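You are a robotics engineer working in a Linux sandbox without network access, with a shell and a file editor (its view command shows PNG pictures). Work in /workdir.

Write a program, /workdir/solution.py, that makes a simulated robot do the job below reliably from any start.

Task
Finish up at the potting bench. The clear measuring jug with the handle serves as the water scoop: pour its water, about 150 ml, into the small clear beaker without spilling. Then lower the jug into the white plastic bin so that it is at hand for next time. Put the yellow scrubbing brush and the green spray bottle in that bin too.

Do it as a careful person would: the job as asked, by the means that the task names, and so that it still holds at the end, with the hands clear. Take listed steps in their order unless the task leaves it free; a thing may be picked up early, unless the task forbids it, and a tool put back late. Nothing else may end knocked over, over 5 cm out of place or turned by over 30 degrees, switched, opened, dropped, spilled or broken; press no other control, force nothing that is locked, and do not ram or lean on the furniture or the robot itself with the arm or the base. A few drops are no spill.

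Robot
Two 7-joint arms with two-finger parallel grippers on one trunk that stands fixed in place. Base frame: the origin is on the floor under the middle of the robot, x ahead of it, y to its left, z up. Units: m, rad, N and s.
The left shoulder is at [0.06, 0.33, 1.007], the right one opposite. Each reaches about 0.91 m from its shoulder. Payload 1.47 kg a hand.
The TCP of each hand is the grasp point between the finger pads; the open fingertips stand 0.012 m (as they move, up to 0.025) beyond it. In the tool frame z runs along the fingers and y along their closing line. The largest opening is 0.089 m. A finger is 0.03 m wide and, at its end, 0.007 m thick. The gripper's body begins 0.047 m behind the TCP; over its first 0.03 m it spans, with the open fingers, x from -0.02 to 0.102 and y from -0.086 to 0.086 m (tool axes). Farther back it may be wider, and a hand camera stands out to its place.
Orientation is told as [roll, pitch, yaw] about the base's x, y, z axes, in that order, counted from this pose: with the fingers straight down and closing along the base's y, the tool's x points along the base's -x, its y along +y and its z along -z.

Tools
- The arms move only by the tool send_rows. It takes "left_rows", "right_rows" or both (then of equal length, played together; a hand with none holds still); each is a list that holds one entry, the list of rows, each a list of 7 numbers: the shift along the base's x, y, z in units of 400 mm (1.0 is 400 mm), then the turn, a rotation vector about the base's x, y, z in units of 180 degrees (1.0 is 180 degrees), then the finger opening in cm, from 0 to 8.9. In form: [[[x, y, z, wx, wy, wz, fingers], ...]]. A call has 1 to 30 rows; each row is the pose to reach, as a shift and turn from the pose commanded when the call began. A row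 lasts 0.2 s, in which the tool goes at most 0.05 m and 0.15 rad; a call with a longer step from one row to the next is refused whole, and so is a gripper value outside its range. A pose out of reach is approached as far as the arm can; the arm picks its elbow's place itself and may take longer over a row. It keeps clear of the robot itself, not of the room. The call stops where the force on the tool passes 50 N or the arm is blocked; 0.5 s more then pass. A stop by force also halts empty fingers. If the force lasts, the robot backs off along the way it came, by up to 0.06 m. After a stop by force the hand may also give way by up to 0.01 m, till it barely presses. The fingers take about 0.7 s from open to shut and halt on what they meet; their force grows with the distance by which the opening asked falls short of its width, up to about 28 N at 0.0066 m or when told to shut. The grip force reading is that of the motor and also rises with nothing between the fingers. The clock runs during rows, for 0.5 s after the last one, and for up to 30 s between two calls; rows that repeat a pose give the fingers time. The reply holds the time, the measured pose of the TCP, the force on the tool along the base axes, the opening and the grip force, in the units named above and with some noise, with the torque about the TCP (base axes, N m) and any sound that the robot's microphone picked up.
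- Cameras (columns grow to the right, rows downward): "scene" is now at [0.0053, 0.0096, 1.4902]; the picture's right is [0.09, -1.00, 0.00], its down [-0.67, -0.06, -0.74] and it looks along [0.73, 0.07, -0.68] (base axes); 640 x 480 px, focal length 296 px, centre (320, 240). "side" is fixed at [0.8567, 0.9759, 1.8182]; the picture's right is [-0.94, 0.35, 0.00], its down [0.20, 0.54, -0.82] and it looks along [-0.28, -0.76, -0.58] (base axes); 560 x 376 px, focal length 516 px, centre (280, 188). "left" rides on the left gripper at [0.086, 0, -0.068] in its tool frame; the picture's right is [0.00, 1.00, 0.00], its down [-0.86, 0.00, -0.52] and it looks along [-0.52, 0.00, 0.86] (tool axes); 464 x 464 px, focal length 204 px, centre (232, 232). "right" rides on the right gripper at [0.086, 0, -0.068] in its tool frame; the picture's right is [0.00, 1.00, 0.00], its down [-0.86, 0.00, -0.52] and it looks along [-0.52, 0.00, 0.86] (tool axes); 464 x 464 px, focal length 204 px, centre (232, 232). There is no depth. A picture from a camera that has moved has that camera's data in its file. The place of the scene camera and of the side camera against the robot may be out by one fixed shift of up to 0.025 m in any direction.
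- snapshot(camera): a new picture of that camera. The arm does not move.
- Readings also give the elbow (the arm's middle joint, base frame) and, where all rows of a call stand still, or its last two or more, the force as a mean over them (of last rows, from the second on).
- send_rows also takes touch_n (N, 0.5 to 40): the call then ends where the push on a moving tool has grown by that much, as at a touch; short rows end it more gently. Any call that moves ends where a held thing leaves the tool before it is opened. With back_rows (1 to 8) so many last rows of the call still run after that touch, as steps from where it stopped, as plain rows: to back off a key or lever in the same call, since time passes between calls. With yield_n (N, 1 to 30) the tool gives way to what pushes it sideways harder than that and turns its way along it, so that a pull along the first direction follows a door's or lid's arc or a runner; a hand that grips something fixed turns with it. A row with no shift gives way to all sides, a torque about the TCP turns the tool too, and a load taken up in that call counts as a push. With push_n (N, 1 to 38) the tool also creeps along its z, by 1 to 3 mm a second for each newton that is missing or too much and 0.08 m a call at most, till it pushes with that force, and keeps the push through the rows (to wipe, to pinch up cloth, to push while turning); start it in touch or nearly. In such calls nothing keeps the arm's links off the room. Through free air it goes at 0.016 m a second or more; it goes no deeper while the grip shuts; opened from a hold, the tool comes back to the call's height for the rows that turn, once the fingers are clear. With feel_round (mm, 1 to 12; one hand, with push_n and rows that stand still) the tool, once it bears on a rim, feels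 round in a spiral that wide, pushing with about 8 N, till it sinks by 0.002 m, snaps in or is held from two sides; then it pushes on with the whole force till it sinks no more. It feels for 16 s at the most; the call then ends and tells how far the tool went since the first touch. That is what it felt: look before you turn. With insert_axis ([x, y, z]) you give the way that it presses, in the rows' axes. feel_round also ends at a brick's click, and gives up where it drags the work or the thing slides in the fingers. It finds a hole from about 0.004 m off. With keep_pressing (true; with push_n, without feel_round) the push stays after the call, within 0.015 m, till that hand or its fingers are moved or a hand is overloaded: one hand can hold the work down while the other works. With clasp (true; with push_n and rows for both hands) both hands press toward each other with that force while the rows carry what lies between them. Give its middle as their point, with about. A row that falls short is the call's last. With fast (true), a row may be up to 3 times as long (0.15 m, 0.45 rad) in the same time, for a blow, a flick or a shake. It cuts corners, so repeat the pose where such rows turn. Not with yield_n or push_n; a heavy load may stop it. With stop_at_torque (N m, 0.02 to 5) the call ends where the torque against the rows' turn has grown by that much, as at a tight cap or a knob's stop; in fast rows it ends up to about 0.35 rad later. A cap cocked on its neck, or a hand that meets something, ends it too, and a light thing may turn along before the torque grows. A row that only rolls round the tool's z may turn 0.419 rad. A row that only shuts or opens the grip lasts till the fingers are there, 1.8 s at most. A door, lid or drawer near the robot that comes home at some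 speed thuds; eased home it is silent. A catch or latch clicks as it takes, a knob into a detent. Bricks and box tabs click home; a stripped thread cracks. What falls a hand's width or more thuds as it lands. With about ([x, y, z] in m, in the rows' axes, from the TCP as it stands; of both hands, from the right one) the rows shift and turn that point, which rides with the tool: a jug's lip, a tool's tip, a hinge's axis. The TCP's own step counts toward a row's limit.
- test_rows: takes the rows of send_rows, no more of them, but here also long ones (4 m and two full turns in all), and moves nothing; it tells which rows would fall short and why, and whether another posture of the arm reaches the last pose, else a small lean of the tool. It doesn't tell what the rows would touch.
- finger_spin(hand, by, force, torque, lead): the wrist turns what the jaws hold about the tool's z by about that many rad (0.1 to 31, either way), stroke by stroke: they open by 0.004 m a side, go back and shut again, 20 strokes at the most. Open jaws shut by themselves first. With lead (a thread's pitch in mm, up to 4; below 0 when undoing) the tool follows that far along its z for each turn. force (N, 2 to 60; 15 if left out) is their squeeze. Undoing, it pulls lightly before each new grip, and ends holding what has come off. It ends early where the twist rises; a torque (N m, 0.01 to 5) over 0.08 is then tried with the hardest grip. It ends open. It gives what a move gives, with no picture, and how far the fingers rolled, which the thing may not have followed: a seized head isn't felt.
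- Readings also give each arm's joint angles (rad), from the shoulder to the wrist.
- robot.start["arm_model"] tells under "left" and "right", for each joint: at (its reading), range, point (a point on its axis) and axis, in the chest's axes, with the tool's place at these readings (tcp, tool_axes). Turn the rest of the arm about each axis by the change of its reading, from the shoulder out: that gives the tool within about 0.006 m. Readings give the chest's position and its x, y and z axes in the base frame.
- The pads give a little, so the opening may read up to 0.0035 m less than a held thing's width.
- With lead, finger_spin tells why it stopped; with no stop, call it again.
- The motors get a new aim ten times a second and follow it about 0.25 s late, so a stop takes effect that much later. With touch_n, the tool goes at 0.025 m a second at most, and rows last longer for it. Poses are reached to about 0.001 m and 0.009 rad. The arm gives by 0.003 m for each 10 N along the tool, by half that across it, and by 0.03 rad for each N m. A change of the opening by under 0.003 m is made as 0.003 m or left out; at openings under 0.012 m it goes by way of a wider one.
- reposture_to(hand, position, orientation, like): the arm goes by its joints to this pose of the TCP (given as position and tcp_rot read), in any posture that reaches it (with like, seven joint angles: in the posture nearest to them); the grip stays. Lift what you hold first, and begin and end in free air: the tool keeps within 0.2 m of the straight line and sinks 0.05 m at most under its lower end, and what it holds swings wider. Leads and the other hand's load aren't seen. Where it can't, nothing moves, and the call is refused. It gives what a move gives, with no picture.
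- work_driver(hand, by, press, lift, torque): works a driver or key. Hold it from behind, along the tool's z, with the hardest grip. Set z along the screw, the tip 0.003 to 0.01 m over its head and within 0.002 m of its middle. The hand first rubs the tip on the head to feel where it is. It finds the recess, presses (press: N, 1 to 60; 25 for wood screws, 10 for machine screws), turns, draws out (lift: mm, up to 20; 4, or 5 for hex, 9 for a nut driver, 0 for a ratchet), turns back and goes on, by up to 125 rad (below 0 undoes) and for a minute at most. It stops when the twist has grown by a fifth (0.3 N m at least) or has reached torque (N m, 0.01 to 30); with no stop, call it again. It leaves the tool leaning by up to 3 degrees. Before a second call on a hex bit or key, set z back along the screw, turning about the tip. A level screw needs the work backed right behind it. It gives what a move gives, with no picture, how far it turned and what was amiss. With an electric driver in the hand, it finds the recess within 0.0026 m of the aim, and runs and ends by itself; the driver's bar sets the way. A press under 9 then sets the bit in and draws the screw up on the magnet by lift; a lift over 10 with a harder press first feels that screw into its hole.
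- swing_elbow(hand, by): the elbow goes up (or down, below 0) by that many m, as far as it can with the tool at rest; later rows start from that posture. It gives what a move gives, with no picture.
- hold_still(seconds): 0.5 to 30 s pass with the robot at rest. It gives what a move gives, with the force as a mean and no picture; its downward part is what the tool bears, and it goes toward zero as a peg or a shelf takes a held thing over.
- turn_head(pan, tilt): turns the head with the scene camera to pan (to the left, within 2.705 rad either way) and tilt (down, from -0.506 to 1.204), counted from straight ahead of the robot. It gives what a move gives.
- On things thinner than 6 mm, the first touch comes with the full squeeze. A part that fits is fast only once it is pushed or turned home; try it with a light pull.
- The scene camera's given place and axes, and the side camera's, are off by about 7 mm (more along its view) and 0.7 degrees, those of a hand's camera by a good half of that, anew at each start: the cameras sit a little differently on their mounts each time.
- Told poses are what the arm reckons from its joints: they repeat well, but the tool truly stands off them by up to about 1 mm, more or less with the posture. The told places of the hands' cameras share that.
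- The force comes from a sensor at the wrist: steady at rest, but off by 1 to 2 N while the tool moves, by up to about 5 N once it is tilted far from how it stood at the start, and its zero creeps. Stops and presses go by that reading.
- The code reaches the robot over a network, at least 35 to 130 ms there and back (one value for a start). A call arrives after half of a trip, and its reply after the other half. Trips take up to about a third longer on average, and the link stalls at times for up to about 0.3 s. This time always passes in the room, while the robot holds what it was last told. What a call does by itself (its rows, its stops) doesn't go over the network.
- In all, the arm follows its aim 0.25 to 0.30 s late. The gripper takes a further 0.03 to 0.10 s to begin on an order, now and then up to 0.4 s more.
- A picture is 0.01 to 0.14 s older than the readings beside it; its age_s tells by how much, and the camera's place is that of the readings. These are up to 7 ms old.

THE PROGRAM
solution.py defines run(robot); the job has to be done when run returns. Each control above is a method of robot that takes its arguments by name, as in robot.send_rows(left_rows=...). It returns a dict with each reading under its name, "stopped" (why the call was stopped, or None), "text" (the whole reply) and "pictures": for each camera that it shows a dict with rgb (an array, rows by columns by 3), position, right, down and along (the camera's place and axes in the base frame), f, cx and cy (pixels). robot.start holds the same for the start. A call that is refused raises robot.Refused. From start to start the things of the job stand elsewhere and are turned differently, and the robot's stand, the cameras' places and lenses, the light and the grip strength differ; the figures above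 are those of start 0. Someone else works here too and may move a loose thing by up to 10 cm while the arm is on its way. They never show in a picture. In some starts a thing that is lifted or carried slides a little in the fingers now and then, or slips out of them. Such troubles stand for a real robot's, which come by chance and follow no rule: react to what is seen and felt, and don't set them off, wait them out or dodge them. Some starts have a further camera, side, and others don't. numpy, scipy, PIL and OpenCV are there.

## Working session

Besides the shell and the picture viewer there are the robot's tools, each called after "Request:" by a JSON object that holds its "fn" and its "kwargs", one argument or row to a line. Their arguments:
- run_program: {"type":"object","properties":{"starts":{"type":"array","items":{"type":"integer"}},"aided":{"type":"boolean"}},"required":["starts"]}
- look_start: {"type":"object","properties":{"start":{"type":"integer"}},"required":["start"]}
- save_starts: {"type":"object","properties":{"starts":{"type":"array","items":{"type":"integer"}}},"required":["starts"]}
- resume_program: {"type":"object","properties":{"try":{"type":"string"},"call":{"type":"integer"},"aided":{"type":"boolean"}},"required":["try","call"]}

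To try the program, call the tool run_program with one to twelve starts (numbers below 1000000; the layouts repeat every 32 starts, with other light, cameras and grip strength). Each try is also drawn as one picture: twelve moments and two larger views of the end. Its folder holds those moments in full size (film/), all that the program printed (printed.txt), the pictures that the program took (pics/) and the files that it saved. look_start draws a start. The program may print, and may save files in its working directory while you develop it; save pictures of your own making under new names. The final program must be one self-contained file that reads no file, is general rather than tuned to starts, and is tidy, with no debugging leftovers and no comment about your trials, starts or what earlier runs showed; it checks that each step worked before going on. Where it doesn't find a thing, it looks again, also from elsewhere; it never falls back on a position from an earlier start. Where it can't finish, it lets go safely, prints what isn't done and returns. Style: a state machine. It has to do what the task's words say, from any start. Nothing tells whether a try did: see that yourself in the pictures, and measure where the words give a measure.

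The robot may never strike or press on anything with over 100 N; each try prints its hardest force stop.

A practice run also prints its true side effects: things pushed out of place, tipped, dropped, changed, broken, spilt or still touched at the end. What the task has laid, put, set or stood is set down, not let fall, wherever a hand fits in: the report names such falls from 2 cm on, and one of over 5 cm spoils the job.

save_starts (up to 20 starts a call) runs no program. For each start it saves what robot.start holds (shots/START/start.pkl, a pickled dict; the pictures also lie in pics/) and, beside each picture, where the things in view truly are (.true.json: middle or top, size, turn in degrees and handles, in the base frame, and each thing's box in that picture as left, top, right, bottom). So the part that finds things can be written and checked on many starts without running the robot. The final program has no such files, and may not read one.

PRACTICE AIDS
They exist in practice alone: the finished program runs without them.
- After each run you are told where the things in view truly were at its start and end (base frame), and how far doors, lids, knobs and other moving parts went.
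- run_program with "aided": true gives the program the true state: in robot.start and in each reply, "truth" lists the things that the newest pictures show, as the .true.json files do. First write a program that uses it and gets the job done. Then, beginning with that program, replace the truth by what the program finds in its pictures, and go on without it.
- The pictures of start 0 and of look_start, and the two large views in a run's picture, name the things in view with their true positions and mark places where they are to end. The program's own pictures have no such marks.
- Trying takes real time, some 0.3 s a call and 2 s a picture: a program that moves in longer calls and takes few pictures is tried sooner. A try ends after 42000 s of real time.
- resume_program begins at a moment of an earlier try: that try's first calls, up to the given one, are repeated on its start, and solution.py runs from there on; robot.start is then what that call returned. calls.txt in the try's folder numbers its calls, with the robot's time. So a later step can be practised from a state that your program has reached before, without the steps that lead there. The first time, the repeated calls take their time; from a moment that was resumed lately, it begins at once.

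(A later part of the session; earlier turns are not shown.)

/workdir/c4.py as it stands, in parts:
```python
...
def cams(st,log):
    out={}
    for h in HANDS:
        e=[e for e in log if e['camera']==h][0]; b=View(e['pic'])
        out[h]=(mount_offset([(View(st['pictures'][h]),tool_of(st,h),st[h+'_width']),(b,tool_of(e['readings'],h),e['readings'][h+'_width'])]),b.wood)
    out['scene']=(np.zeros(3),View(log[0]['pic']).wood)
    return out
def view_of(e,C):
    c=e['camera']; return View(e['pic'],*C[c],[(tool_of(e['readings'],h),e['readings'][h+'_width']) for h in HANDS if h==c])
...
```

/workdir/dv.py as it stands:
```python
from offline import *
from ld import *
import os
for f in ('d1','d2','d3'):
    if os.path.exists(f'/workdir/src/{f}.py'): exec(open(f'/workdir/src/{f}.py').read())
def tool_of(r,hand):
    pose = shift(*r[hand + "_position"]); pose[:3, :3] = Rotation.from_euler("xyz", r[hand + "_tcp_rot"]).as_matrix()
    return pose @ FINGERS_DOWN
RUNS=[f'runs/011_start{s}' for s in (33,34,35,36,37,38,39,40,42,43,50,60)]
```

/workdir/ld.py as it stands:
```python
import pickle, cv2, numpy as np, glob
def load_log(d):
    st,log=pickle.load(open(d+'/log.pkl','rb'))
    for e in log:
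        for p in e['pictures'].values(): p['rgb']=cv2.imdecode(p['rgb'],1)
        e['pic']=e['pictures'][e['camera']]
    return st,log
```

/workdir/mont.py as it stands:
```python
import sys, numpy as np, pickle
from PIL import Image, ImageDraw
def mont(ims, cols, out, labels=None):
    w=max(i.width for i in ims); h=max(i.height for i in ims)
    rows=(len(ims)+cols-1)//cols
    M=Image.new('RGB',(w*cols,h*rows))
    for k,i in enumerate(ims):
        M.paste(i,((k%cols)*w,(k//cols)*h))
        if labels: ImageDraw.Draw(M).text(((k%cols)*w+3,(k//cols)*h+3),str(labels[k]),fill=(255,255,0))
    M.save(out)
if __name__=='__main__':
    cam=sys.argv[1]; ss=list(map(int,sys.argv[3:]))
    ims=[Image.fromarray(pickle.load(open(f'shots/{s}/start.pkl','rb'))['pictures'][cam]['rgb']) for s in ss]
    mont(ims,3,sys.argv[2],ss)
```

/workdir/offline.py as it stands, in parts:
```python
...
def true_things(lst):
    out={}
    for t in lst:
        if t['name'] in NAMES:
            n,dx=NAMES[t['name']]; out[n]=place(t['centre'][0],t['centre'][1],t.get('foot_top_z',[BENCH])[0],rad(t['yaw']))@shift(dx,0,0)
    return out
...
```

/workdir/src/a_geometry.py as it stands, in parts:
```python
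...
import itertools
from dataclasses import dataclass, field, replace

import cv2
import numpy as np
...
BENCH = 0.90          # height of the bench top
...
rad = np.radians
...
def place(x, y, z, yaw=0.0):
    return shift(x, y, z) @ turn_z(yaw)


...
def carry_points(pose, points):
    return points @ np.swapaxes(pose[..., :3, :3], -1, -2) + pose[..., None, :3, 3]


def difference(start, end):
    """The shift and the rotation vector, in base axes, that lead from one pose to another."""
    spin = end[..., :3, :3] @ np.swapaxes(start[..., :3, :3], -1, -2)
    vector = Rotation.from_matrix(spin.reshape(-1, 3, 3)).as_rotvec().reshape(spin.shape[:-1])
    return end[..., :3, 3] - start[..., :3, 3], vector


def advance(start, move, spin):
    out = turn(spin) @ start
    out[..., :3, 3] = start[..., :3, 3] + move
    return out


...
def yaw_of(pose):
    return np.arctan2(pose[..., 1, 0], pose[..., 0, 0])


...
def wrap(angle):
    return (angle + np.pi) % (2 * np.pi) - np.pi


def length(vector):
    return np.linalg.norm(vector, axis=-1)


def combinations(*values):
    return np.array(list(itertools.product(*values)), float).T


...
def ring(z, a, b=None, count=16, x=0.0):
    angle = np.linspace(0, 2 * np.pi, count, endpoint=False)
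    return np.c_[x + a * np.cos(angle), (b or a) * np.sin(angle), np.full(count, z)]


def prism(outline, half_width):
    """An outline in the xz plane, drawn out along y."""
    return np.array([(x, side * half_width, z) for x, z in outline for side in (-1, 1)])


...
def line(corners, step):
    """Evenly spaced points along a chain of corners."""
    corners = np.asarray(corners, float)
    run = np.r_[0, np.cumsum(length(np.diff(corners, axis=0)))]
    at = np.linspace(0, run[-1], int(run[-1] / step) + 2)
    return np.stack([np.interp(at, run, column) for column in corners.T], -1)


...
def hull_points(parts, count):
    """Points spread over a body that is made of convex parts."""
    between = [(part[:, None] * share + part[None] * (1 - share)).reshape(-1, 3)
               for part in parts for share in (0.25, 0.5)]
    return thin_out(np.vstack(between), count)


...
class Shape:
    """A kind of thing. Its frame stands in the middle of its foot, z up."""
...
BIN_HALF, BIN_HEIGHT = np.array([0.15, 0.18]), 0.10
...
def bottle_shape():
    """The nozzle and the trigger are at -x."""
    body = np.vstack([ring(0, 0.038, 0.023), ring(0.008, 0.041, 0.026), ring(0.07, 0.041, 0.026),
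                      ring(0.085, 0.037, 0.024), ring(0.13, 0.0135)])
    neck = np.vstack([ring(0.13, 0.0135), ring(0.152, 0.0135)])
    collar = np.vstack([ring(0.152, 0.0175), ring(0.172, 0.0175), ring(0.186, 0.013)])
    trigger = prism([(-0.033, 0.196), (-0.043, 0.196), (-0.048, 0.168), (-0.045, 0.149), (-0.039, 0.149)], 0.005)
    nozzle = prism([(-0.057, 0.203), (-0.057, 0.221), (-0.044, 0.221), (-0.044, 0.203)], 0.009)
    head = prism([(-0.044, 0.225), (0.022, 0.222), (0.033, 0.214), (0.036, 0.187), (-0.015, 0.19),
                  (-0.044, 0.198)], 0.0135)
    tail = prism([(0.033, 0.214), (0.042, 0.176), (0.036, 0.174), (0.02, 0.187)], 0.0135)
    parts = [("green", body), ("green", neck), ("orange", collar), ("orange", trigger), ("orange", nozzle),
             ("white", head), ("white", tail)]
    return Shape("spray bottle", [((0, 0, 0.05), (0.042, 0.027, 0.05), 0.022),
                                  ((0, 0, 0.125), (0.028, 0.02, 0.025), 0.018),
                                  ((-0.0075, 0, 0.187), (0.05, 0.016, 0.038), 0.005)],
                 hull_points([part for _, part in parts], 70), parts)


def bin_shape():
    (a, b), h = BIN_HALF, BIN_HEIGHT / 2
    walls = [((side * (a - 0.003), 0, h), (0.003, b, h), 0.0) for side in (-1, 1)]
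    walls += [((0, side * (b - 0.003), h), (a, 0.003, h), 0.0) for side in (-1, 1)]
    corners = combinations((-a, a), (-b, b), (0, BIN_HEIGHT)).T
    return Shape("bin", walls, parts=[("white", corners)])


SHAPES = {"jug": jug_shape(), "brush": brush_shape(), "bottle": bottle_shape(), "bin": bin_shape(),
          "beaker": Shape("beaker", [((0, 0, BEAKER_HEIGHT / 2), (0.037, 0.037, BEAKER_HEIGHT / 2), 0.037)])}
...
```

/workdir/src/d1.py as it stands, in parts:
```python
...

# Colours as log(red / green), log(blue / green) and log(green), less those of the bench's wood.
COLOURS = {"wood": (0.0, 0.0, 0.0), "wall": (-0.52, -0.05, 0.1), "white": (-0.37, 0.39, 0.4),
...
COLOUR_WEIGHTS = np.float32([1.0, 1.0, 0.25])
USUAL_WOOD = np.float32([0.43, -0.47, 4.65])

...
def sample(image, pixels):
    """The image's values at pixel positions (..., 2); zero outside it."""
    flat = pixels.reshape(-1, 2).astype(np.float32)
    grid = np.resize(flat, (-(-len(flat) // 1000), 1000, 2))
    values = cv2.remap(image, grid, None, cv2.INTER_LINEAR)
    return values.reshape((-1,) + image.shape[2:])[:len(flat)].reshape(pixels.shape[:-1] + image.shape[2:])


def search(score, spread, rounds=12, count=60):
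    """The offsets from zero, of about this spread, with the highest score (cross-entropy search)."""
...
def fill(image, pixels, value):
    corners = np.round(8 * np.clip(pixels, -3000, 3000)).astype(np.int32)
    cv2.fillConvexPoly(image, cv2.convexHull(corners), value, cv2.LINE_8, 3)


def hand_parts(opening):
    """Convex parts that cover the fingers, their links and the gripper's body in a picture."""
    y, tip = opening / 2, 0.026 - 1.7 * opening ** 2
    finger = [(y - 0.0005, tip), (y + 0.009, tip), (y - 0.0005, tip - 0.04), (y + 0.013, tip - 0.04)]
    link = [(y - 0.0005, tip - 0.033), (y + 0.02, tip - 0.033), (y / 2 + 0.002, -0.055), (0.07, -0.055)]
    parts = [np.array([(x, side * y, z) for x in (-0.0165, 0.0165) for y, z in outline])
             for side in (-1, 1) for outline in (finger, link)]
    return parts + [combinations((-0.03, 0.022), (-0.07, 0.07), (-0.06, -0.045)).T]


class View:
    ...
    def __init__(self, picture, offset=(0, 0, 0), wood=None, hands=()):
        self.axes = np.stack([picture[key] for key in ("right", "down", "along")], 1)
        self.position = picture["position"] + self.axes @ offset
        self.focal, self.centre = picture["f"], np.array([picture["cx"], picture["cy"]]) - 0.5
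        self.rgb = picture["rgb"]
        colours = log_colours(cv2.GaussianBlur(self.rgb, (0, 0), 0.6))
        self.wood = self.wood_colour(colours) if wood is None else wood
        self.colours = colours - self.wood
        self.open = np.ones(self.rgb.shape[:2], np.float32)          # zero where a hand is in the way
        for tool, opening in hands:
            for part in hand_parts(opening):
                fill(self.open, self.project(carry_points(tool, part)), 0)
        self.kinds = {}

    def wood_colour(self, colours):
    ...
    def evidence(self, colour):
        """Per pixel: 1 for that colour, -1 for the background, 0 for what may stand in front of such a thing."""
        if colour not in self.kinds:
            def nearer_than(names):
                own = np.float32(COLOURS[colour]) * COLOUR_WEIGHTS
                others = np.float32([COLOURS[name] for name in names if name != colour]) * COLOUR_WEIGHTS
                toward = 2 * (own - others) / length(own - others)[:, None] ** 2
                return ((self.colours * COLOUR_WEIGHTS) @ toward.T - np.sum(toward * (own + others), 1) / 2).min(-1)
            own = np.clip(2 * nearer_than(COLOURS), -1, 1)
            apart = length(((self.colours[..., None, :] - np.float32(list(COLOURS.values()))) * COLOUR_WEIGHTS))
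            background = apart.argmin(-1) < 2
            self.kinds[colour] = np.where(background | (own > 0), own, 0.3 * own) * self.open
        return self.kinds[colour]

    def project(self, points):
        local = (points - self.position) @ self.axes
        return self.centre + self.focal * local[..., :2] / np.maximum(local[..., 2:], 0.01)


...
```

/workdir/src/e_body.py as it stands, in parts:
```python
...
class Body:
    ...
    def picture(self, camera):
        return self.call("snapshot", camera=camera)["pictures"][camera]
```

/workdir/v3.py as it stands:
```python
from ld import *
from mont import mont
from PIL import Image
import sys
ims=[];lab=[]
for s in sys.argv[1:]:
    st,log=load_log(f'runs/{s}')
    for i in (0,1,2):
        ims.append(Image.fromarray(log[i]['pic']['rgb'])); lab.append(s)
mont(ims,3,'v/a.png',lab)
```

View /workdir/v/a.png

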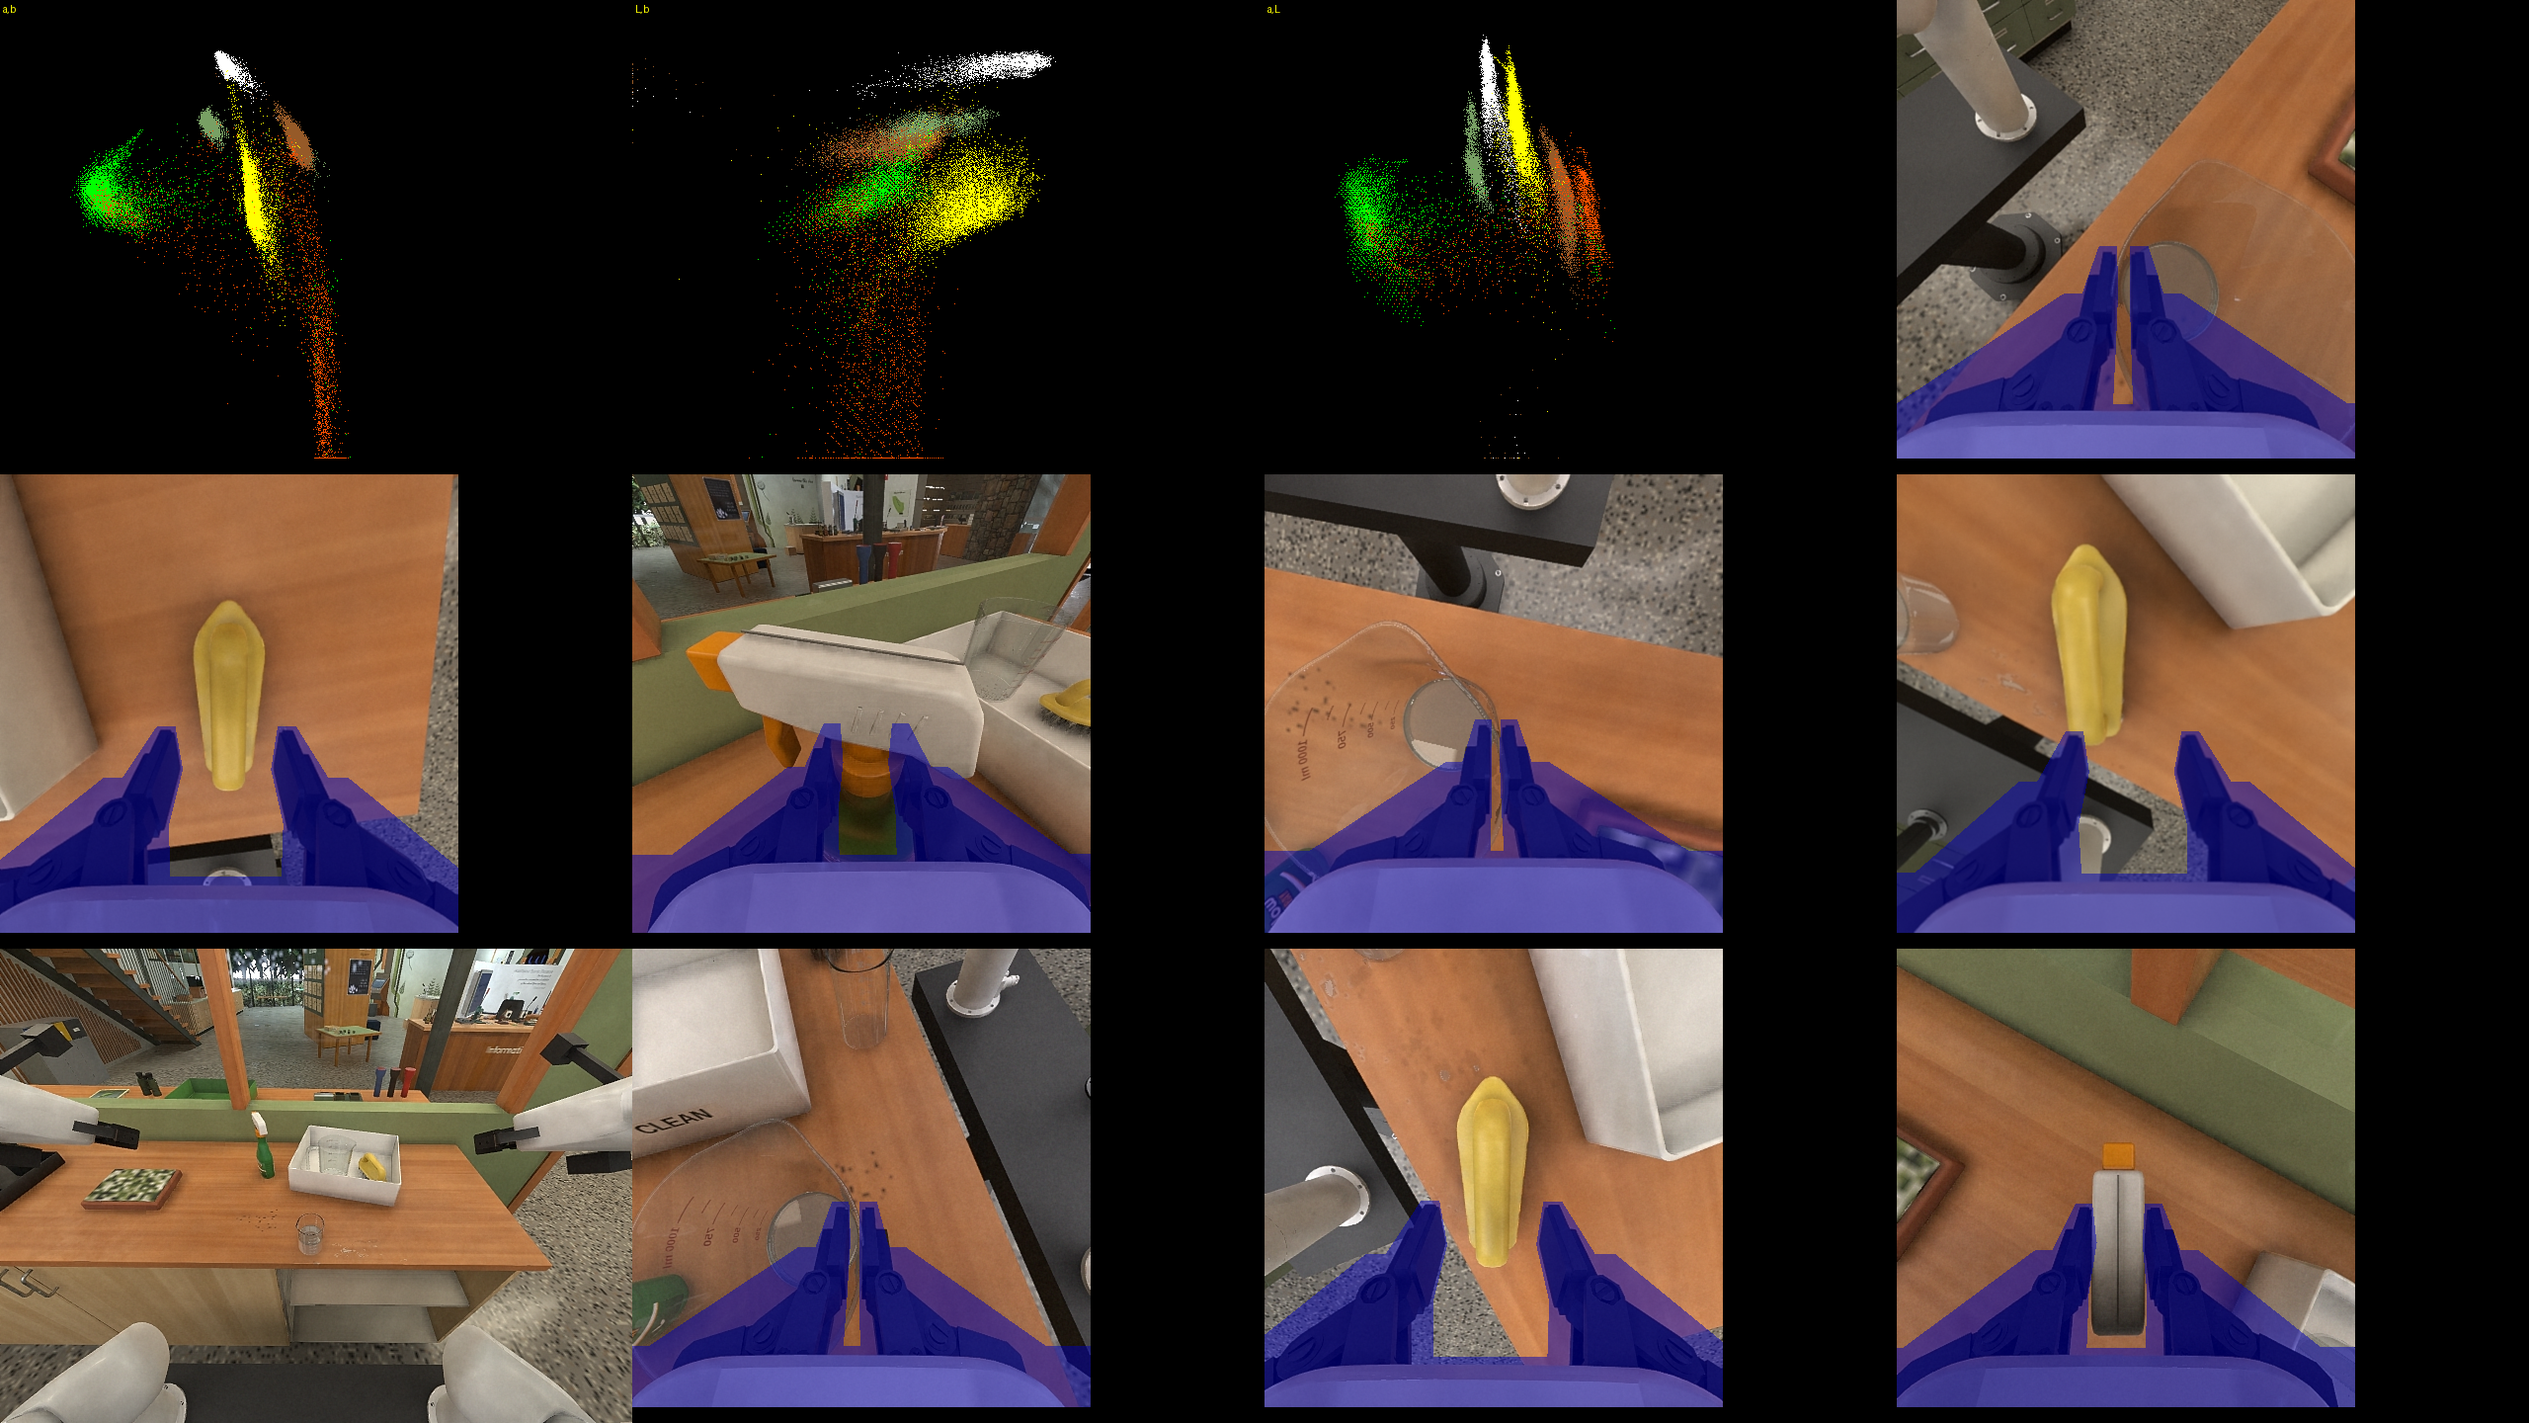

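```bash
cd /workdir && export OMP_NUM_THREADS=1 && python3 - <<'E'
s=open('src/d1.py').read()
a=s.index("# Colours as"); b=s.index("USUAL_WOOD =")
s=s[:a]+'''# Shades as log(red / green) and log(blue / green), less those of the bench's wood. Gloss makes them paler.
SHADES = {"wood": [(0.03, -0.07), (-0.06, 0.1)], "wall": [(-0.45, 0.07)], "white": [(-0.34, 0.35)],
          "yellow": [(-0.19, -0.48), (-0.23, -0.25), (-0.26, -0.05)], "green": [(-0.97, -0.25)],
          "orange": [(0.1, -0.55), (0.14, -1.0), (0.14, -1.5)]}
'''+s[b:]
a=s.index("        if colour not in self.kinds:"); b=s.index("    def project(self")
s=s[:a]+'''        apart = self.shade_distances
        others = np.min([apart[name] for name in apart if name != colour], 0)
        own = np.clip(2 * (others - apart[colour]) / (others + apart[colour]), -1, 1)
        background = np.minimum(apart["wood"], apart["wall"]) <= others
        return np.where(background | (own > 0), own, 0.3 * own) * self.open

    @cached_property
    def shade_distances(self):
        red, blue = self.colours[..., 0], self.colours[..., 1]
        return {name: np.min([np.hypot(red - a, blue - b) for a, b in shades], 0) for name, shades in SHADES.items()}

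'''+s[b:]
s=s.replace("        self.kinds = {}\n","        self.evidence = cache(self.evidence)\n")
s=s.replace("(y + 0.02, tip - 0.033)","(y + 0.015, tip - 0.033)").replace("(0.07, -0.055)]","(0.06, -0.055)]")
open('src/d1.py','w').write(s)
s=open('src/a_geometry.py').read()
s=s.replace("from dataclasses import dataclass, field, replace\n","from dataclasses import dataclass, field, replace\nfrom functools import cache, cached_property\n")
s=s.replace("""    corners = combinations((-a, a), (-b, b), (0, BIN_HEIGHT)).T
    return Shape("bin", walls, parts=[("white", corners)])""","""    edges = [line([(a, b, z), (-a, b, z), (-a, -b, z), (a, -b, z), (a, b, z)], 0.04) for z in (0, BIN_HEIGHT)]
    return Shape("bin", walls, parts=[("white", np.vstack(edges))])""")
open('src/a_geometry.py','w').write(s)
E
cat > src/d2.py <<'E'


# ---------------------------------------------------------------- how well a pose fits a picture

class Coloured:
    """Fits a thing by the colours within its outline."""

    def __init__(self, parts):
        self.parts = {}
        for colour, corners in parts:
            self.parts.setdefault(colour, []).append(corners)
        self.spots = {colour: hull_points([0.8 * part + 0.2 * part.mean(0) for part in group], 24 // len(self.parts))
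                      for colour, group in self.parts.items()}

    def rough(self, view, poses):
        return sum(sample(view.evidence(colour), view.project(carry_points(poses, spots))).sum(1)
                   for colour, spots in self.spots.items())

    def fine(self, view, poses):
        """For each pose: the evidence within the outline, and how much there could be."""
        sums = np.zeros((len(poses), 2))
        for colour, group in self.parts.items():
            evidence = view.evidence(colour)
            pixels = [view.project(carry_points(poses, part)) for part in group]
            size = evidence.shape[::-1]
            low = np.clip(np.hstack(pixels).min(1), 0, size).astype(int)
            high = np.clip(np.hstack(pixels).max(1) + 2, 0, size).astype(int)
            for k in np.flatnonzero((high > low).all(1)):
                patch = evidence[low[k, 1]:high[k, 1], low[k, 0]:high[k, 0]]
                mask = np.zeros(patch.shape, np.uint8)
                for part in pixels:
                    fill(mask, part[k] - low[k], 1)
                seen = patch[mask.view(bool)]
                sums[k] += seen.sum(), np.abs(seen).sum()
        return sums


LOOKS = {name: Coloured(SHAPES[name].parts) for name in ("bin", "brush", "bottle")}


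def slid(pose, offsets):
    """The pose shifted along x and y and turned about the vertical."""
    x, y, yaw = offsets.T
    return advance(pose, np.c_[x, y, 0 * x], np.c_[0 * x, 0 * x, yaw])


def fit(name, views, poses):
    return sum(LOOKS[name].fine(view, poses) for view in views)


def settle(name, views, pose, spread, rounds):
    best, score = search(lambda offsets: fit(name, views, slid(pose, offsets))[:, 0], spread, rounds, 30)
    return score, slid(pose, best[None])[0]


def find(name, views, poses):
    scores = np.concatenate([sum(LOOKS[name].rough(view, part) for view in views)
                             for part in np.array_split(poses, len(poses) // 5000 + 1)])
    poses = poses[np.argsort(-scores)[:150]]
    poses = poses[np.argsort(-fit(name, views, poses)[:, 0])]
    tries = []
    while len(poses) and len(tries) < 3:
        tries.append(settle(name, views, poses[0], (0.008, 0.008, 0.15), 4))
        move, spin = difference(poses[0], poses)
        poses = poses[(length(move) > 0.04) | (length(spin) > 0.8)]
    pose = max(tries, key=lambda pair: pair[0])[1]
    pose = settle(name, views, pose, (0.003, 0.003, 0.06), 7)[1]
    return pose, fit(name, views, pose[None])[0]
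E
cat > e1.py <<'E'
from c4 import *
def err(name,P,T):
    d=(P-T)[:2,3]*1000; y=np.degrees(wrap(yaw_of(P)-yaw_of(T)))
    if name=='bin': y=(y+90)%180-90
    return np.round([*d,y],1)
def all_truth(es):
    th={}
    for e in es: th.update(true_things(e['truth']))
    return th
if __name__=='__main__':
  for d in RUNS:
    st,log=load_log(d); C=cams(st,log); V=[view_of(e,C) for e in log[1:3]]; th=all_truth(log[:3]); out=[]
    t=time.time()
    for n in ('bin','brush','bottle'):
        x,y,yaw=combinations(np.arange(0.3,1.0,0.02),np.arange(-0.7,0.6,0.02),rad(np.arange(0,180 if n=='bin' else 360,20 if n=='bin' else 30)))
        P,q=find(n,V,place(x,y,BENCH,yaw)); out+=[n,err(n,P,th[n]),round(q[0]/q[1],2),int(q[1])]
    print(d[-2:],*out,round(time.time()-t,1))
E
python3 e1.py
```

```text
33 bin [ 3.7 -4.  -0.2] 0.98 32047 brush [ 1.2 -3.  -0.1] 0.96 2087 bottle [-464.7 -190.   -26. ] 0.45 6836 0.7
34 bin [ 2.5  0.8 -0.2] 0.97 32081 brush [-1.1 -0.2  0.4] 0.98 3360 bottle [-388.9 -732.1  177. ] 0.82 3428 0.7
35 bin [-0.4 -4.2 -0.3] 0.98 36419 brush [-3.2 -2.1 -0.4] 0.99 2065 bottle [ 2.  -2.2  4. ] 0.52 4864 0.7
36 bin [ 1.1 -7.6 -0.2] 0.98 31403 brush [-1.6 -5.3 -0.5] 0.97 2707 bottle [-496.9 -368.4  151.6] 0.44 6787 0.7
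37 bin [ 1.9 -4.2 -0.5] 0.99 29909 brush [-2.3 -3.6 -0.3] 1.0 1651 bottle [ 4.  -0.7  2. ] 0.53 4225 0.6
38 bin [ 2.4 -1.4  0.1] 0.97 25586 brush [-1.4 -1.9 -0.2] 0.99 4206 bottle [-144.7 -318.1 -132.8] 0.25 4534 0.7
39 bin [ 3.4 -4.3 -0.1] 0.99 19520 brush [ 0.5 -4.6  0. ] 1.0 1069 bottle [-746.5 -427.6  -65.4] 0.57 7525 0.6
40 bin [ 1.5 -1.8 -0.5] 0.96 31855 brush [-0.2  0.   0.5] 0.98 3205 bottle [-485.7 -809.4  -85.6] 0.81 3632 0.7
42 bin [-0.6  1.8  0.9] 0.98 32968 brush [-2.7  0.6 -0.3] 1.0 1585 bottle [-404.8 -748.  -114. ] 0.78 3514 0.7
43 bin [ 6.6 -3.7  0.2] 0.99 16670 brush [ 3.  -1.2 -0.8] 0.99 1969 bottle [-553.4 -400.2  120.5] 0.61 8549 0.6
50 bin [ 1.3 -2.  -0.2] 0.96 31797 brush [-3.5  0.3  0.4] 0.98 1754 bottle [-528.4 -856.4  -64. ] 0.82 3514 0.7
60 bin [ 6.5 -1.4  0.1] 0.99 29558 brush [ 2.6 -1.   0.6] 0.97 3197 bottle [-418.9 -297.4  -48.7] 0.45 6798 0.7
```

```bash
cd /workdir && export OMP_NUM_THREADS=1 && python3 - <<'E'
s=open('src/d2.py').read()
s=s.replace("""        self.spots = {""","""        self.weights = {colour: 0.4 if colour == "white" and len(self.parts) > 1 else 1.0 for colour in self.parts}
        self.spots = {""")
s=s.replace("return sum(sample(view.evidence(colour), view.project(carry_points(poses, spots))).sum(1)","return sum(self.weights[colour] * sample(view.evidence(colour), view.project(carry_points(poses, spots))).sum(1)")
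s=s.replace("sums[k] += seen.sum(), np.abs(seen).sum()","sums[k] += self.weights[colour] * np.array([seen.sum(), np.abs(seen).sum()])")
open('src/d2.py','w').write(s)
E
cat > e2.py <<'E'
from e1 import *
for d in RUNS:
    st,log=load_log(d); C=cams(st,log); V=[view_of(e,C) for e in log[1:3]]; th=all_truth(log[:3]); n='bottle'
    x,y,yaw=combinations(np.arange(0.36,1.0,0.02),np.arange(-0.7,0.6,0.02),rad(np.arange(0,360,30)))
    P,q=find(n,V,place(x,y,BENCH,yaw)); print(d[-2:],n,err(n,P,th[n]),round(q[0]/q[1],2),int(q[1]))
    for i,e in enumerate(log):
        if e['tags'][3]=='look_at':
            n='bin' if e['tags'][4]=='bring' else e['errand']['name']
            T=true_things(e['truth']).get(n)
            if n=='jug' or T is None: continue
            x,y,yaw=combinations(np.arange(-.12,.121,0.015),np.arange(-.12,.121,0.015),rad(np.arange(-60,61,15)))
            P,q=find(n,[view_of(e,C)],slid(T,np.c_[x,y,yaw]+(0.006,0.007,0.1))); print('      ',i,n,err(n,P,T),round(q[0]/q[1],2),int(q[1]),end='')
    print()
E
python3 e2.py
```

```text
33 bottle [ 4.6  0.  -1.9] 0.49 3262
       15 bin [ 1.4 -0.9 -0.2] 1.0 38645       21 brush [-0.4 -0.4 -0.4] 1.0 5618       22 brush [ 0.2 -0.3 -0.4] 0.99 10020       28 bin [ 0.4 -1.7 -0.2] 0.92 106128       34 bottle [ 7.1 -4.6  2.5] 0.67 6562       35 bottle [ 3.  -3.2  3.6] 0.66 11943       41 bin [  72.5 -115.5   43.2] 0.84 18787
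34 bottle [0.1 0.5 2.4] 0.4 3342
       15 bin [ 0.2  0.1 -0.8] 1.0 67439       21 brush [0.9 0.7 0. ] 1.0 5324       22 brush [-0.5 -3.1 -0.2] 0.99 11378       26 brush [0.5 0.4 0.5] 1.0 5345       27 brush [0.1 0.7 0.4] 1.0 9348       33 bin [-0.1  0.  -0.1] 0.91 76434       39 bottle [ -23.1 -173.3   23.3] 0.61 3326       40 bottle [   4.2 -123.6  -10.8] 0.59 4501       46 bin [ 2.6  4.9 -2.1] 0.99 10769
35 bottle [ 1.6 -2.6  3.8] 0.47 3551
       15 bin [ 0.8  0.9 -0.6] 1.0 40563       21 brush [ 0.4 -1.1 -0.1] 0.99 5515       22 brush [ 0.6 -0.6  0. ] 0.99 9963       28 bin [ 1.6 -3.3 -0.1] 0.91 95813       34 bottle [ -62.2 -215.7  127.8] 0.79 839       35 bottle [ -20.7 -146.9  179.9] 0.61 2123       44 bin [-0.9  1.7 -0.4] 0.93 28073
36 bottle [ 2.  -3.6 -2.2] 0.52 3077
       15 bin [-3.2 -1.1  0.3] 0.99 51283       28 bin [ 1.2 -1.6  0.2] 1.0 39664       34 brush [ 0.7  0.1 -0.2] 1.0 5076       35 brush [ 0.6 -0.  -0.2] 1.0 8666       41 bin [ 0.3 -1.7  0.3] 0.93 100011       47 bottle [ 2.6  2.7 -0.3] 0.28 1981       48 bottle [-114.  -113.   -54.3] nan 0       54 bin [ 1.1 -2.6 -0.2] 0.97 17923
37 bottle [ 3.5 -0.5  2.9] 0.48 3169
       15 bin [-1.7 -1.3 -0.1] 1.0 55399       21 brush [-1.4 -2.3  0.2] 0.99 5497       22 brush [-1.5 -2.   0.5] 0.99 8051       26 brush [-1.4 -2.   0.7] 1.0 5466       27 brush [-1.2 -1.2  0.9] 0.99 9709       33 bin [73.2 -1.1  0.2] 0.88 71088
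38 bottle [-0.5 -0.8  3.3] 0.35 932
       15 bin [ 0.8  0.2 -0.4] 0.99 29999       21 brush [-0.5  0.9 -0.8] 1.0 5522       22 brush [-1.   1.1 -0.7] 1.0 9586       28 bin [ 0.9  1.9 -0.1] 0.91 92334       34 bottle [ -55.5 -126.5  -25.3] 0.3 1946       35 bottle [ -31.1 -109.8  -13.3] 0.41 3717
39 bottle [ 15.1  -9.2 -16.2] 0.67 518
       15 bin [ 0.2 -2.2 -0.5] 1.0 50986       21 brush [ 1.5  1.9 -0.1] 1.0 5596       22 brush [ 1.2  1.2 -0. ] 1.0 9679       28 bin [-0.4  1.9 -0.2] 0.92 101193       34 bottle [ 4.2 -2.5 -0.4] 0.34 2220       35 bottle [ 3.1 -2.5  0.1] 0.24 3440       41 bin [24.  -0.2 -0.5] 0.94 14210
40 bottle [6.3 3.5 3.1] 0.55 3726
       19 brush [ 0.3 -0.8 -0.4] 1.0 5055       20 brush [ 0.1 -1.4 -0.1] 1.0 8595       26 bin [ 1.9 -0.4 -0.2] 0.92 81562       32 bottle [ 7.   3.5 -3.7] 0.7 6469       33 bottle [ 5.7  2.7 -5. ] 0.7 10904       39 bin [132.6  24.2  78.1] 0.83 18162
42 bottle [-1.4  4.4  4. ] 0.47 3462
       10 bin [111.   18.2   1.5] 0.89 2386       28 bin [2.6 2.8 0.3] 1.0 45155       34 brush [-0.3  1.4 -0.2] 0.99 4917       35 brush [-0.5  1.3 -0.2] 1.0 8345       41 bin [-1.   0.8  0.6] 0.89 54031       47 bottle [ 4.4 -1.3  0.3] 0.24 2296       48 bottle [-114.   127.     5.7] nan 0       54 bin [3.  3.4 0.3] 0.91 18135
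43 bottle [ 130.3 -843.5  -76.5] 1.0 3
       15 bin [-0.   0.3  0.2] 1.0 43546       21 brush [ 0.3  1.2 -0. ] 1.0 5074       22 brush [-0.1  0.7 -0.4] 1.0 8652       28 bin [ 1.1  0.3 -0. ] 0.9 73441       34 bottle [11.5  4.6  4.5] 0.66 6625       35 bottle [8.  3.5 3.4] 0.66 11487       41 bin [  83.6 -181.8  -88.7] 0.88 20006
50 bottle [ 4.   1.6 -3.9] 0.62 3414
       15 bin [ 1.5 -0.5 -0.3] 1.0 40827       21 brush [-0.7  0.8 -0.8] 0.99 5353       22 brush [-1.   0.2 -0.9] 0.99 9261       28 bin [ 0.4  0.1 -0.1] 0.91 80645       34 bottle [11.1 -0.6 -2.7] 0.72 6847       35 bottle [ 7.1 -1.1 -6.9] 0.68 11546       41 bin [178.9 -73.9  75.5] 0.95 17961
60 bottle [5.6 2.5 1.9] 0.45 3567
       15 bin [ 1.5  1.1 -0.5] 1.0 29243       21 brush [0.6 0.2 0.2] 1.0 4882       22 brush [-0.2 -0.8  0.1] 1.0 8803       28 bin [ 2.2 -1.1 -0.4] 0.91 73740       34 bottle [3.6 0.7 0.7] 0.31 2326       35 bottle [-114.  -113.   -54.3] nan 0       41 bin [ 1.2 -1.6  0.3] 0.93 22136/workdir/e2.py:12: RuntimeWarning: invalid value encountered in scalar divide
  P,q=find(n,[view_of(e,C)],slid(T,np.c_[x,y,yaw]+(0.006,0.007,0.1))); print('      ',i,n,err(n,P,T),round(q[0]/q[1],2),int(q[1]),end='')
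```

```bash
cd /workdir && export OMP_NUM_THREADS=1 && python3 - <<'E'
s=open('src/d2.py').read()
a=s.index("class Coloured:"); b=s.index("LOOKS =")
s=s[:a]+'''class Coloured:
    """Fits a thing by the colours within its outline."""

    def __init__(self, parts):
        self.colours = list(dict.fromkeys(colour for colour, _ in parts))
        self.parts = [corners for _, corners in parts]
        self.labels = [1 + self.colours.index(colour) for colour, _ in parts]
        self.middles = np.array([corners.mean(0) for corners in self.parts])
        # Floor, bin and robot are pale too, so white tells less than the other colours.
        self.weights = np.array([0.5 if colour == "white" else 1.0 for colour in self.colours])
        self.spots = [hull_points([0.8 * part + 0.2 * part.mean(0) for own, part in parts if own == colour],
                                  24 // len(self.colours)) for colour in self.colours]

    def rough(self, view, poses):
        return sum(weight * sample(view.evidence(colour), view.project(carry_points(poses, spots))).sum(1)
                   for colour, weight, spots in zip(self.colours, self.weights, self.spots))

    def fine(self, view, poses):
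        """For each pose: the evidence within the outline, and how much there could be."""
        sums = np.zeros((len(poses), 2))
        pixels = [view.project(carry_points(poses, part)) for part in self.parts]
        far_to_near = np.argsort(-length(carry_points(poses, self.middles) - view.position))
        low = np.clip(np.hstack(pixels).min(1), 0, view.size).astype(int)
        high = np.clip(np.hstack(pixels).max(1) + 2, 0, view.size).astype(int)
        for k in np.flatnonzero((high > low).all(1)):
            window = np.s_[low[k, 1]:high[k, 1], low[k, 0]:high[k, 0]]
            labels = np.zeros((high[k] - low[k])[::-1], np.uint8)
            for part in far_to_near[k]:
                fill(labels, pixels[part][k] - low[k], self.labels[part])
            for label, (colour, weight) in enumerate(zip(self.colours, self.weights), 1):
                seen = view.evidence(colour)[window][labels == label]
                sums[k] += weight * seen.sum(), weight * np.abs(seen).sum()
        return sums


'''+s[b:]
open('src/d2.py','w').write(s)
s=open('src/d1.py').read()
s=s.replace("""        self.rgb = picture["rgb"]
""","""        self.rgb = picture["rgb"]
        self.size = self.rgb.shape[1::-1]
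""")
open('src/d1.py','w').write(s)
E
cat > e3.py <<'E'
from e1 import *
def overlay(v,n,T,pad=12,size=320,ev=False):
    P=[v.project(carry_points(T,q)) for _,q in SHAPES[n].parts]; A=np.clip(np.vstack(P),0,463); c=(A.min(0)+A.max(0))/2; h=np.ptp(A,axis=0).max()/2+pad; s=size/2/h
    im=v.rgb
    if ev:
        im=v.rgb*0.3*v.open[...,None]
        for k,col in (('white',(255,255,255)),('yellow',(255,255,0)),('green',(0,255,0)),('orange',(255,60,0))):
            a=np.clip(v.evidence(k),0,1)[...,None]; im=im*(1-a)+a*col
        im=im.astype(np.uint8)
    im=cv2.warpAffine(im,np.array([[s,0,-s*(c[0]-h)],[0,s,-s*(c[1]-h)]]),(size,size),flags=cv2.INTER_CUBIC)
    for p in P: cv2.polylines(im,[cv2.convexHull(np.round((p-(c-h))*s).astype(np.int32))],True,(0,120,255),1)
    return Image.fromarray(im)
if __name__=='__main__':
  ims=[]
  for d,idx in ((0,(1,34,35)),(1,(39,)),(2,(34,)),(3,(47,48)),(6,(35,)),(9,(34,)),(10,(34,))):
    st,log=load_log(RUNS[d]); C=cams(st,log)
    for i in idx:
        v=view_of(log[i],C); T=true_things(log[i]['truth'])['bottle']
        ims+=[overlay(v,'bottle',T),overlay(v,'bottle',T,ev=True)]
  mont(ims,4,'v/a.png')
E
python3 e3.py
```

```text
(no output)
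```

View /workdir/v/a.png

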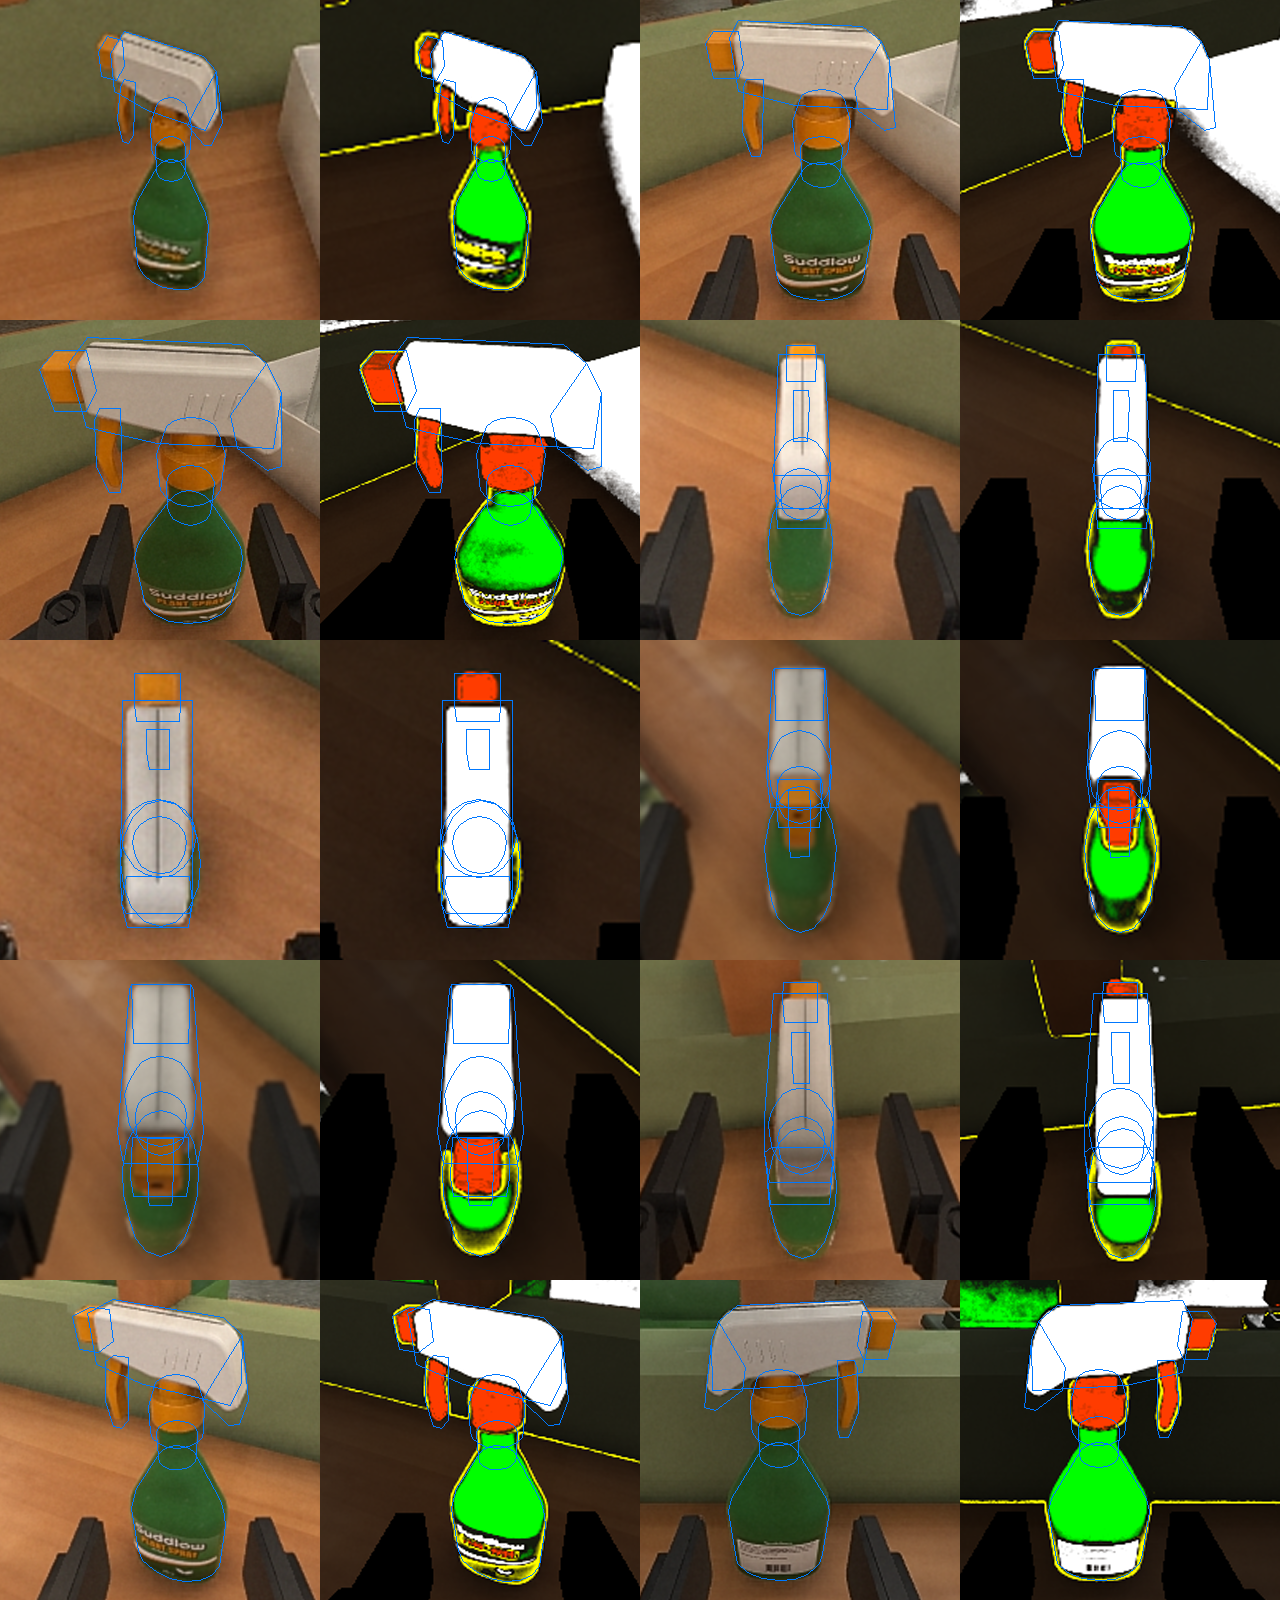

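```bash
cd /workdir && export OMP_NUM_THREADS=1 && python3 - <<'E'
s=open('src/a_geometry.py').read()
a=s.index("    body = np.vstack([ring(0, 0.038"); b=s.index('    return Shape("spray bottle"')
s=s[:a]+'''    body = np.vstack([ring(0, 0.038, 0.023), ring(0.008, 0.041, 0.026), ring(0.06, 0.041, 0.026)])
    shoulder = np.vstack([ring(0.07, 0.041, 0.026), ring(0.085, 0.037, 0.024), ring(0.13, 0.0135)])
    neck = np.vstack([ring(0.13, 0.0135), ring(0.152, 0.0135)])
    collar = np.vstack([ring(0.152, 0.0165), ring(0.172, 0.0165), ring(0.186, 0.013)])
    trigger = prism([(-0.034, 0.194), (-0.042, 0.194), (-0.047, 0.168), (-0.045, 0.149), (-0.04, 0.149)], 0.0045)
    nozzle = prism([(-0.057, 0.204), (-0.057, 0.221), (-0.044, 0.221), (-0.044, 0.204)], 0.0085)
    head = prism([(-0.043, 0.224), (0.022, 0.222), (0.033, 0.214), (0.036, 0.187), (-0.015, 0.19),
                  (-0.043, 0.198)], 0.012)
    tail = prism([(0.033, 0.214), (0.041, 0.179), (0.036, 0.177), (0.02, 0.187)], 0.012)
    parts = [("printed", body), ("green", shoulder), ("green", neck), ("orange", collar), ("orange", trigger),
             ("orange", nozzle), ("white", head), ("white", tail)]
'''+s[b:]
open('src/a_geometry.py','w').write(s)
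s=open('src/d1.py').read()
s=s.replace('"green": [(-0.97, -0.25)],','"green": [(-0.97, -0.25), (-0.62, -0.2)],')
s=s.replace('''        others = np.min([apart[name] for name in apart if name != colour], 0)
        own = np.clip(2 * (others - apart[colour]) / (others + apart[colour]), -1, 1)
''','''        names = ("white", "yellow", "green", "orange") if colour == "printed" else (colour,)
        near, others = (np.min([apart[name] for name in apart if (name in names) == side], 0) for side in (True, False))
        own = np.clip(2 * (others - near) / (others + near), -1, 1)
''')
open('src/d1.py','w').write(s)
s=open('src/d2.py').read()
s=s.replace('[0.5 if colour == "white" else 1.0 for','[{"white": 0.5, "printed": 0.3}.get(colour, 1.0) for')
open('src/d2.py','w').write(s)
E
sed -i "s/if n=='jug' or T is None/if n!='bottle' or T is None/; s/; print(d\[-2:\],n,err(n,P,th\[n\]),round(q\[0\]\/q\[1\],2),int(q\[1\]))/; print(d[-2:],n,err(n,P,th[n]),round(q[0]\/q[1],2),int(q[1]),end='')/" e2.py; python3 e2.py
```

```text
33 bottle [ 4.  -0.6 -1. ] 0.84 2759       34 bottle [ 3.8 -2.4 -0.4] 0.89 6270       35 bottle [ 1.9 -2.   0.5] 0.89 11446
34 bottle [-0.3 -1.1 -1.5] 0.81 2868       39 bottle [ -20.4 -174.3    2.7] 0.84 3453       40 bottle [   8.5 -125.3  -10.7] 0.83 4743
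35 bottle [ 2.2 -1.8  1.8] 0.84 2973       34 bottle [  -9.3 -200.6  -68.9] 0.5 2740       35 bottle [  -0.5 -140.8 -141.5] 0.72 3623
36 bottle [ 1.2 -4.  -1. ] 0.8 2673       47 bottle [-0.8 -0.8  0.3] 0.85 1665       48 bottle [-0.   0.7 -0.4] 0.87 2504
37 bottle [ 3.2 -0.5  0.6] 0.8 2691
38 bottle [-125.7 -306.2 -107.8] 0.36 2054       34 bottle [ -72.2 -133.    56.8] 0.77 1746       35 bottle [ -49.8 -114.6   54.6] 0.87 3304
39 bottle [-315.4 -387.3   53.6] 0.42 1217       34 bottle [ 0.9 -2.8  0.1] 0.92 1832       35 bottle [ 0.4 -2.6  0.4] 0.94 2654
40 bottle [4.3 2.4 2.4] 0.82 3438       32 bottle [ 4.2  2.8 -1.2] 0.89 6152       33 bottle [ 3.3  1.9 -1.2] 0.9 10772
42 bottle [0.8 4.9 3.2] 0.82 3101       47 bottle [2.4 0.3 0.3] 0.88 1896       48 bottle [1.4 1.  0.5] 0.89 2793
43 bottle [-159.2 -284.4 -161. ] 0.38 1378       34 bottle [6.8 2.7 1.9] 0.9 6300       35 bottle [5.  2.3 1.4] 0.9 11191
50 bottle [2.5 2.  1.9] 0.87 3060       34 bottle [ 9.1 -0.8 -0.8] 0.89 6412       35 bottle [ 4.2 -1.5 -1.9] 0.87 11510
60 bottle [ 2.9  1.3 -0.7] 0.79 2866       34 bottle [-0.4 -0.3  0.1] 0.92 1876       35 bottle [-0.3 -0.2  0.1] 0.92 2848
```

```bash
cd /workdir && export OMP_NUM_THREADS=1 && python3 v3.py 011_start38 011_start43 && python3 -c "
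from PIL import Image
im=Image.open('v/a.png'); im.resize((im.width*2//3,im.height*2//3)).save('v/a.png')"; head -8 runs/011_start38/printed.txt runs/011_start43/printed.txt; head -6 runs/011_start43/calls.txt | cut -c1-400
```

```text
==> runs/011_start38/printed.txt <==
0 s: begin
  trouble: reposture_to was refused: it found no way there; nothing moved
1 s: recover
1 s: survey
   front 0.33800000000000013
1 s: choose
   jug [(np.float64(9.7), 'left', False), (np.float64(6.3), 'right', False)]
1 s: approach

==> runs/011_start43/printed.txt <==
0 s: begin
  trouble: reposture_to was refused: it found no way there; nothing moved
1 s: recover
1 s: survey
   front 0.3840000000000002
1 s: choose
   jug [(np.float64(5.9), 'left', False)]
1 s: approach
1 1.2 s turn_head
2 1.4 s snapshot
3 1.5 s snapshot
4 1.6 s snapshot
5 6.1 s reposture_to
6 11.2 s reposture_to
```

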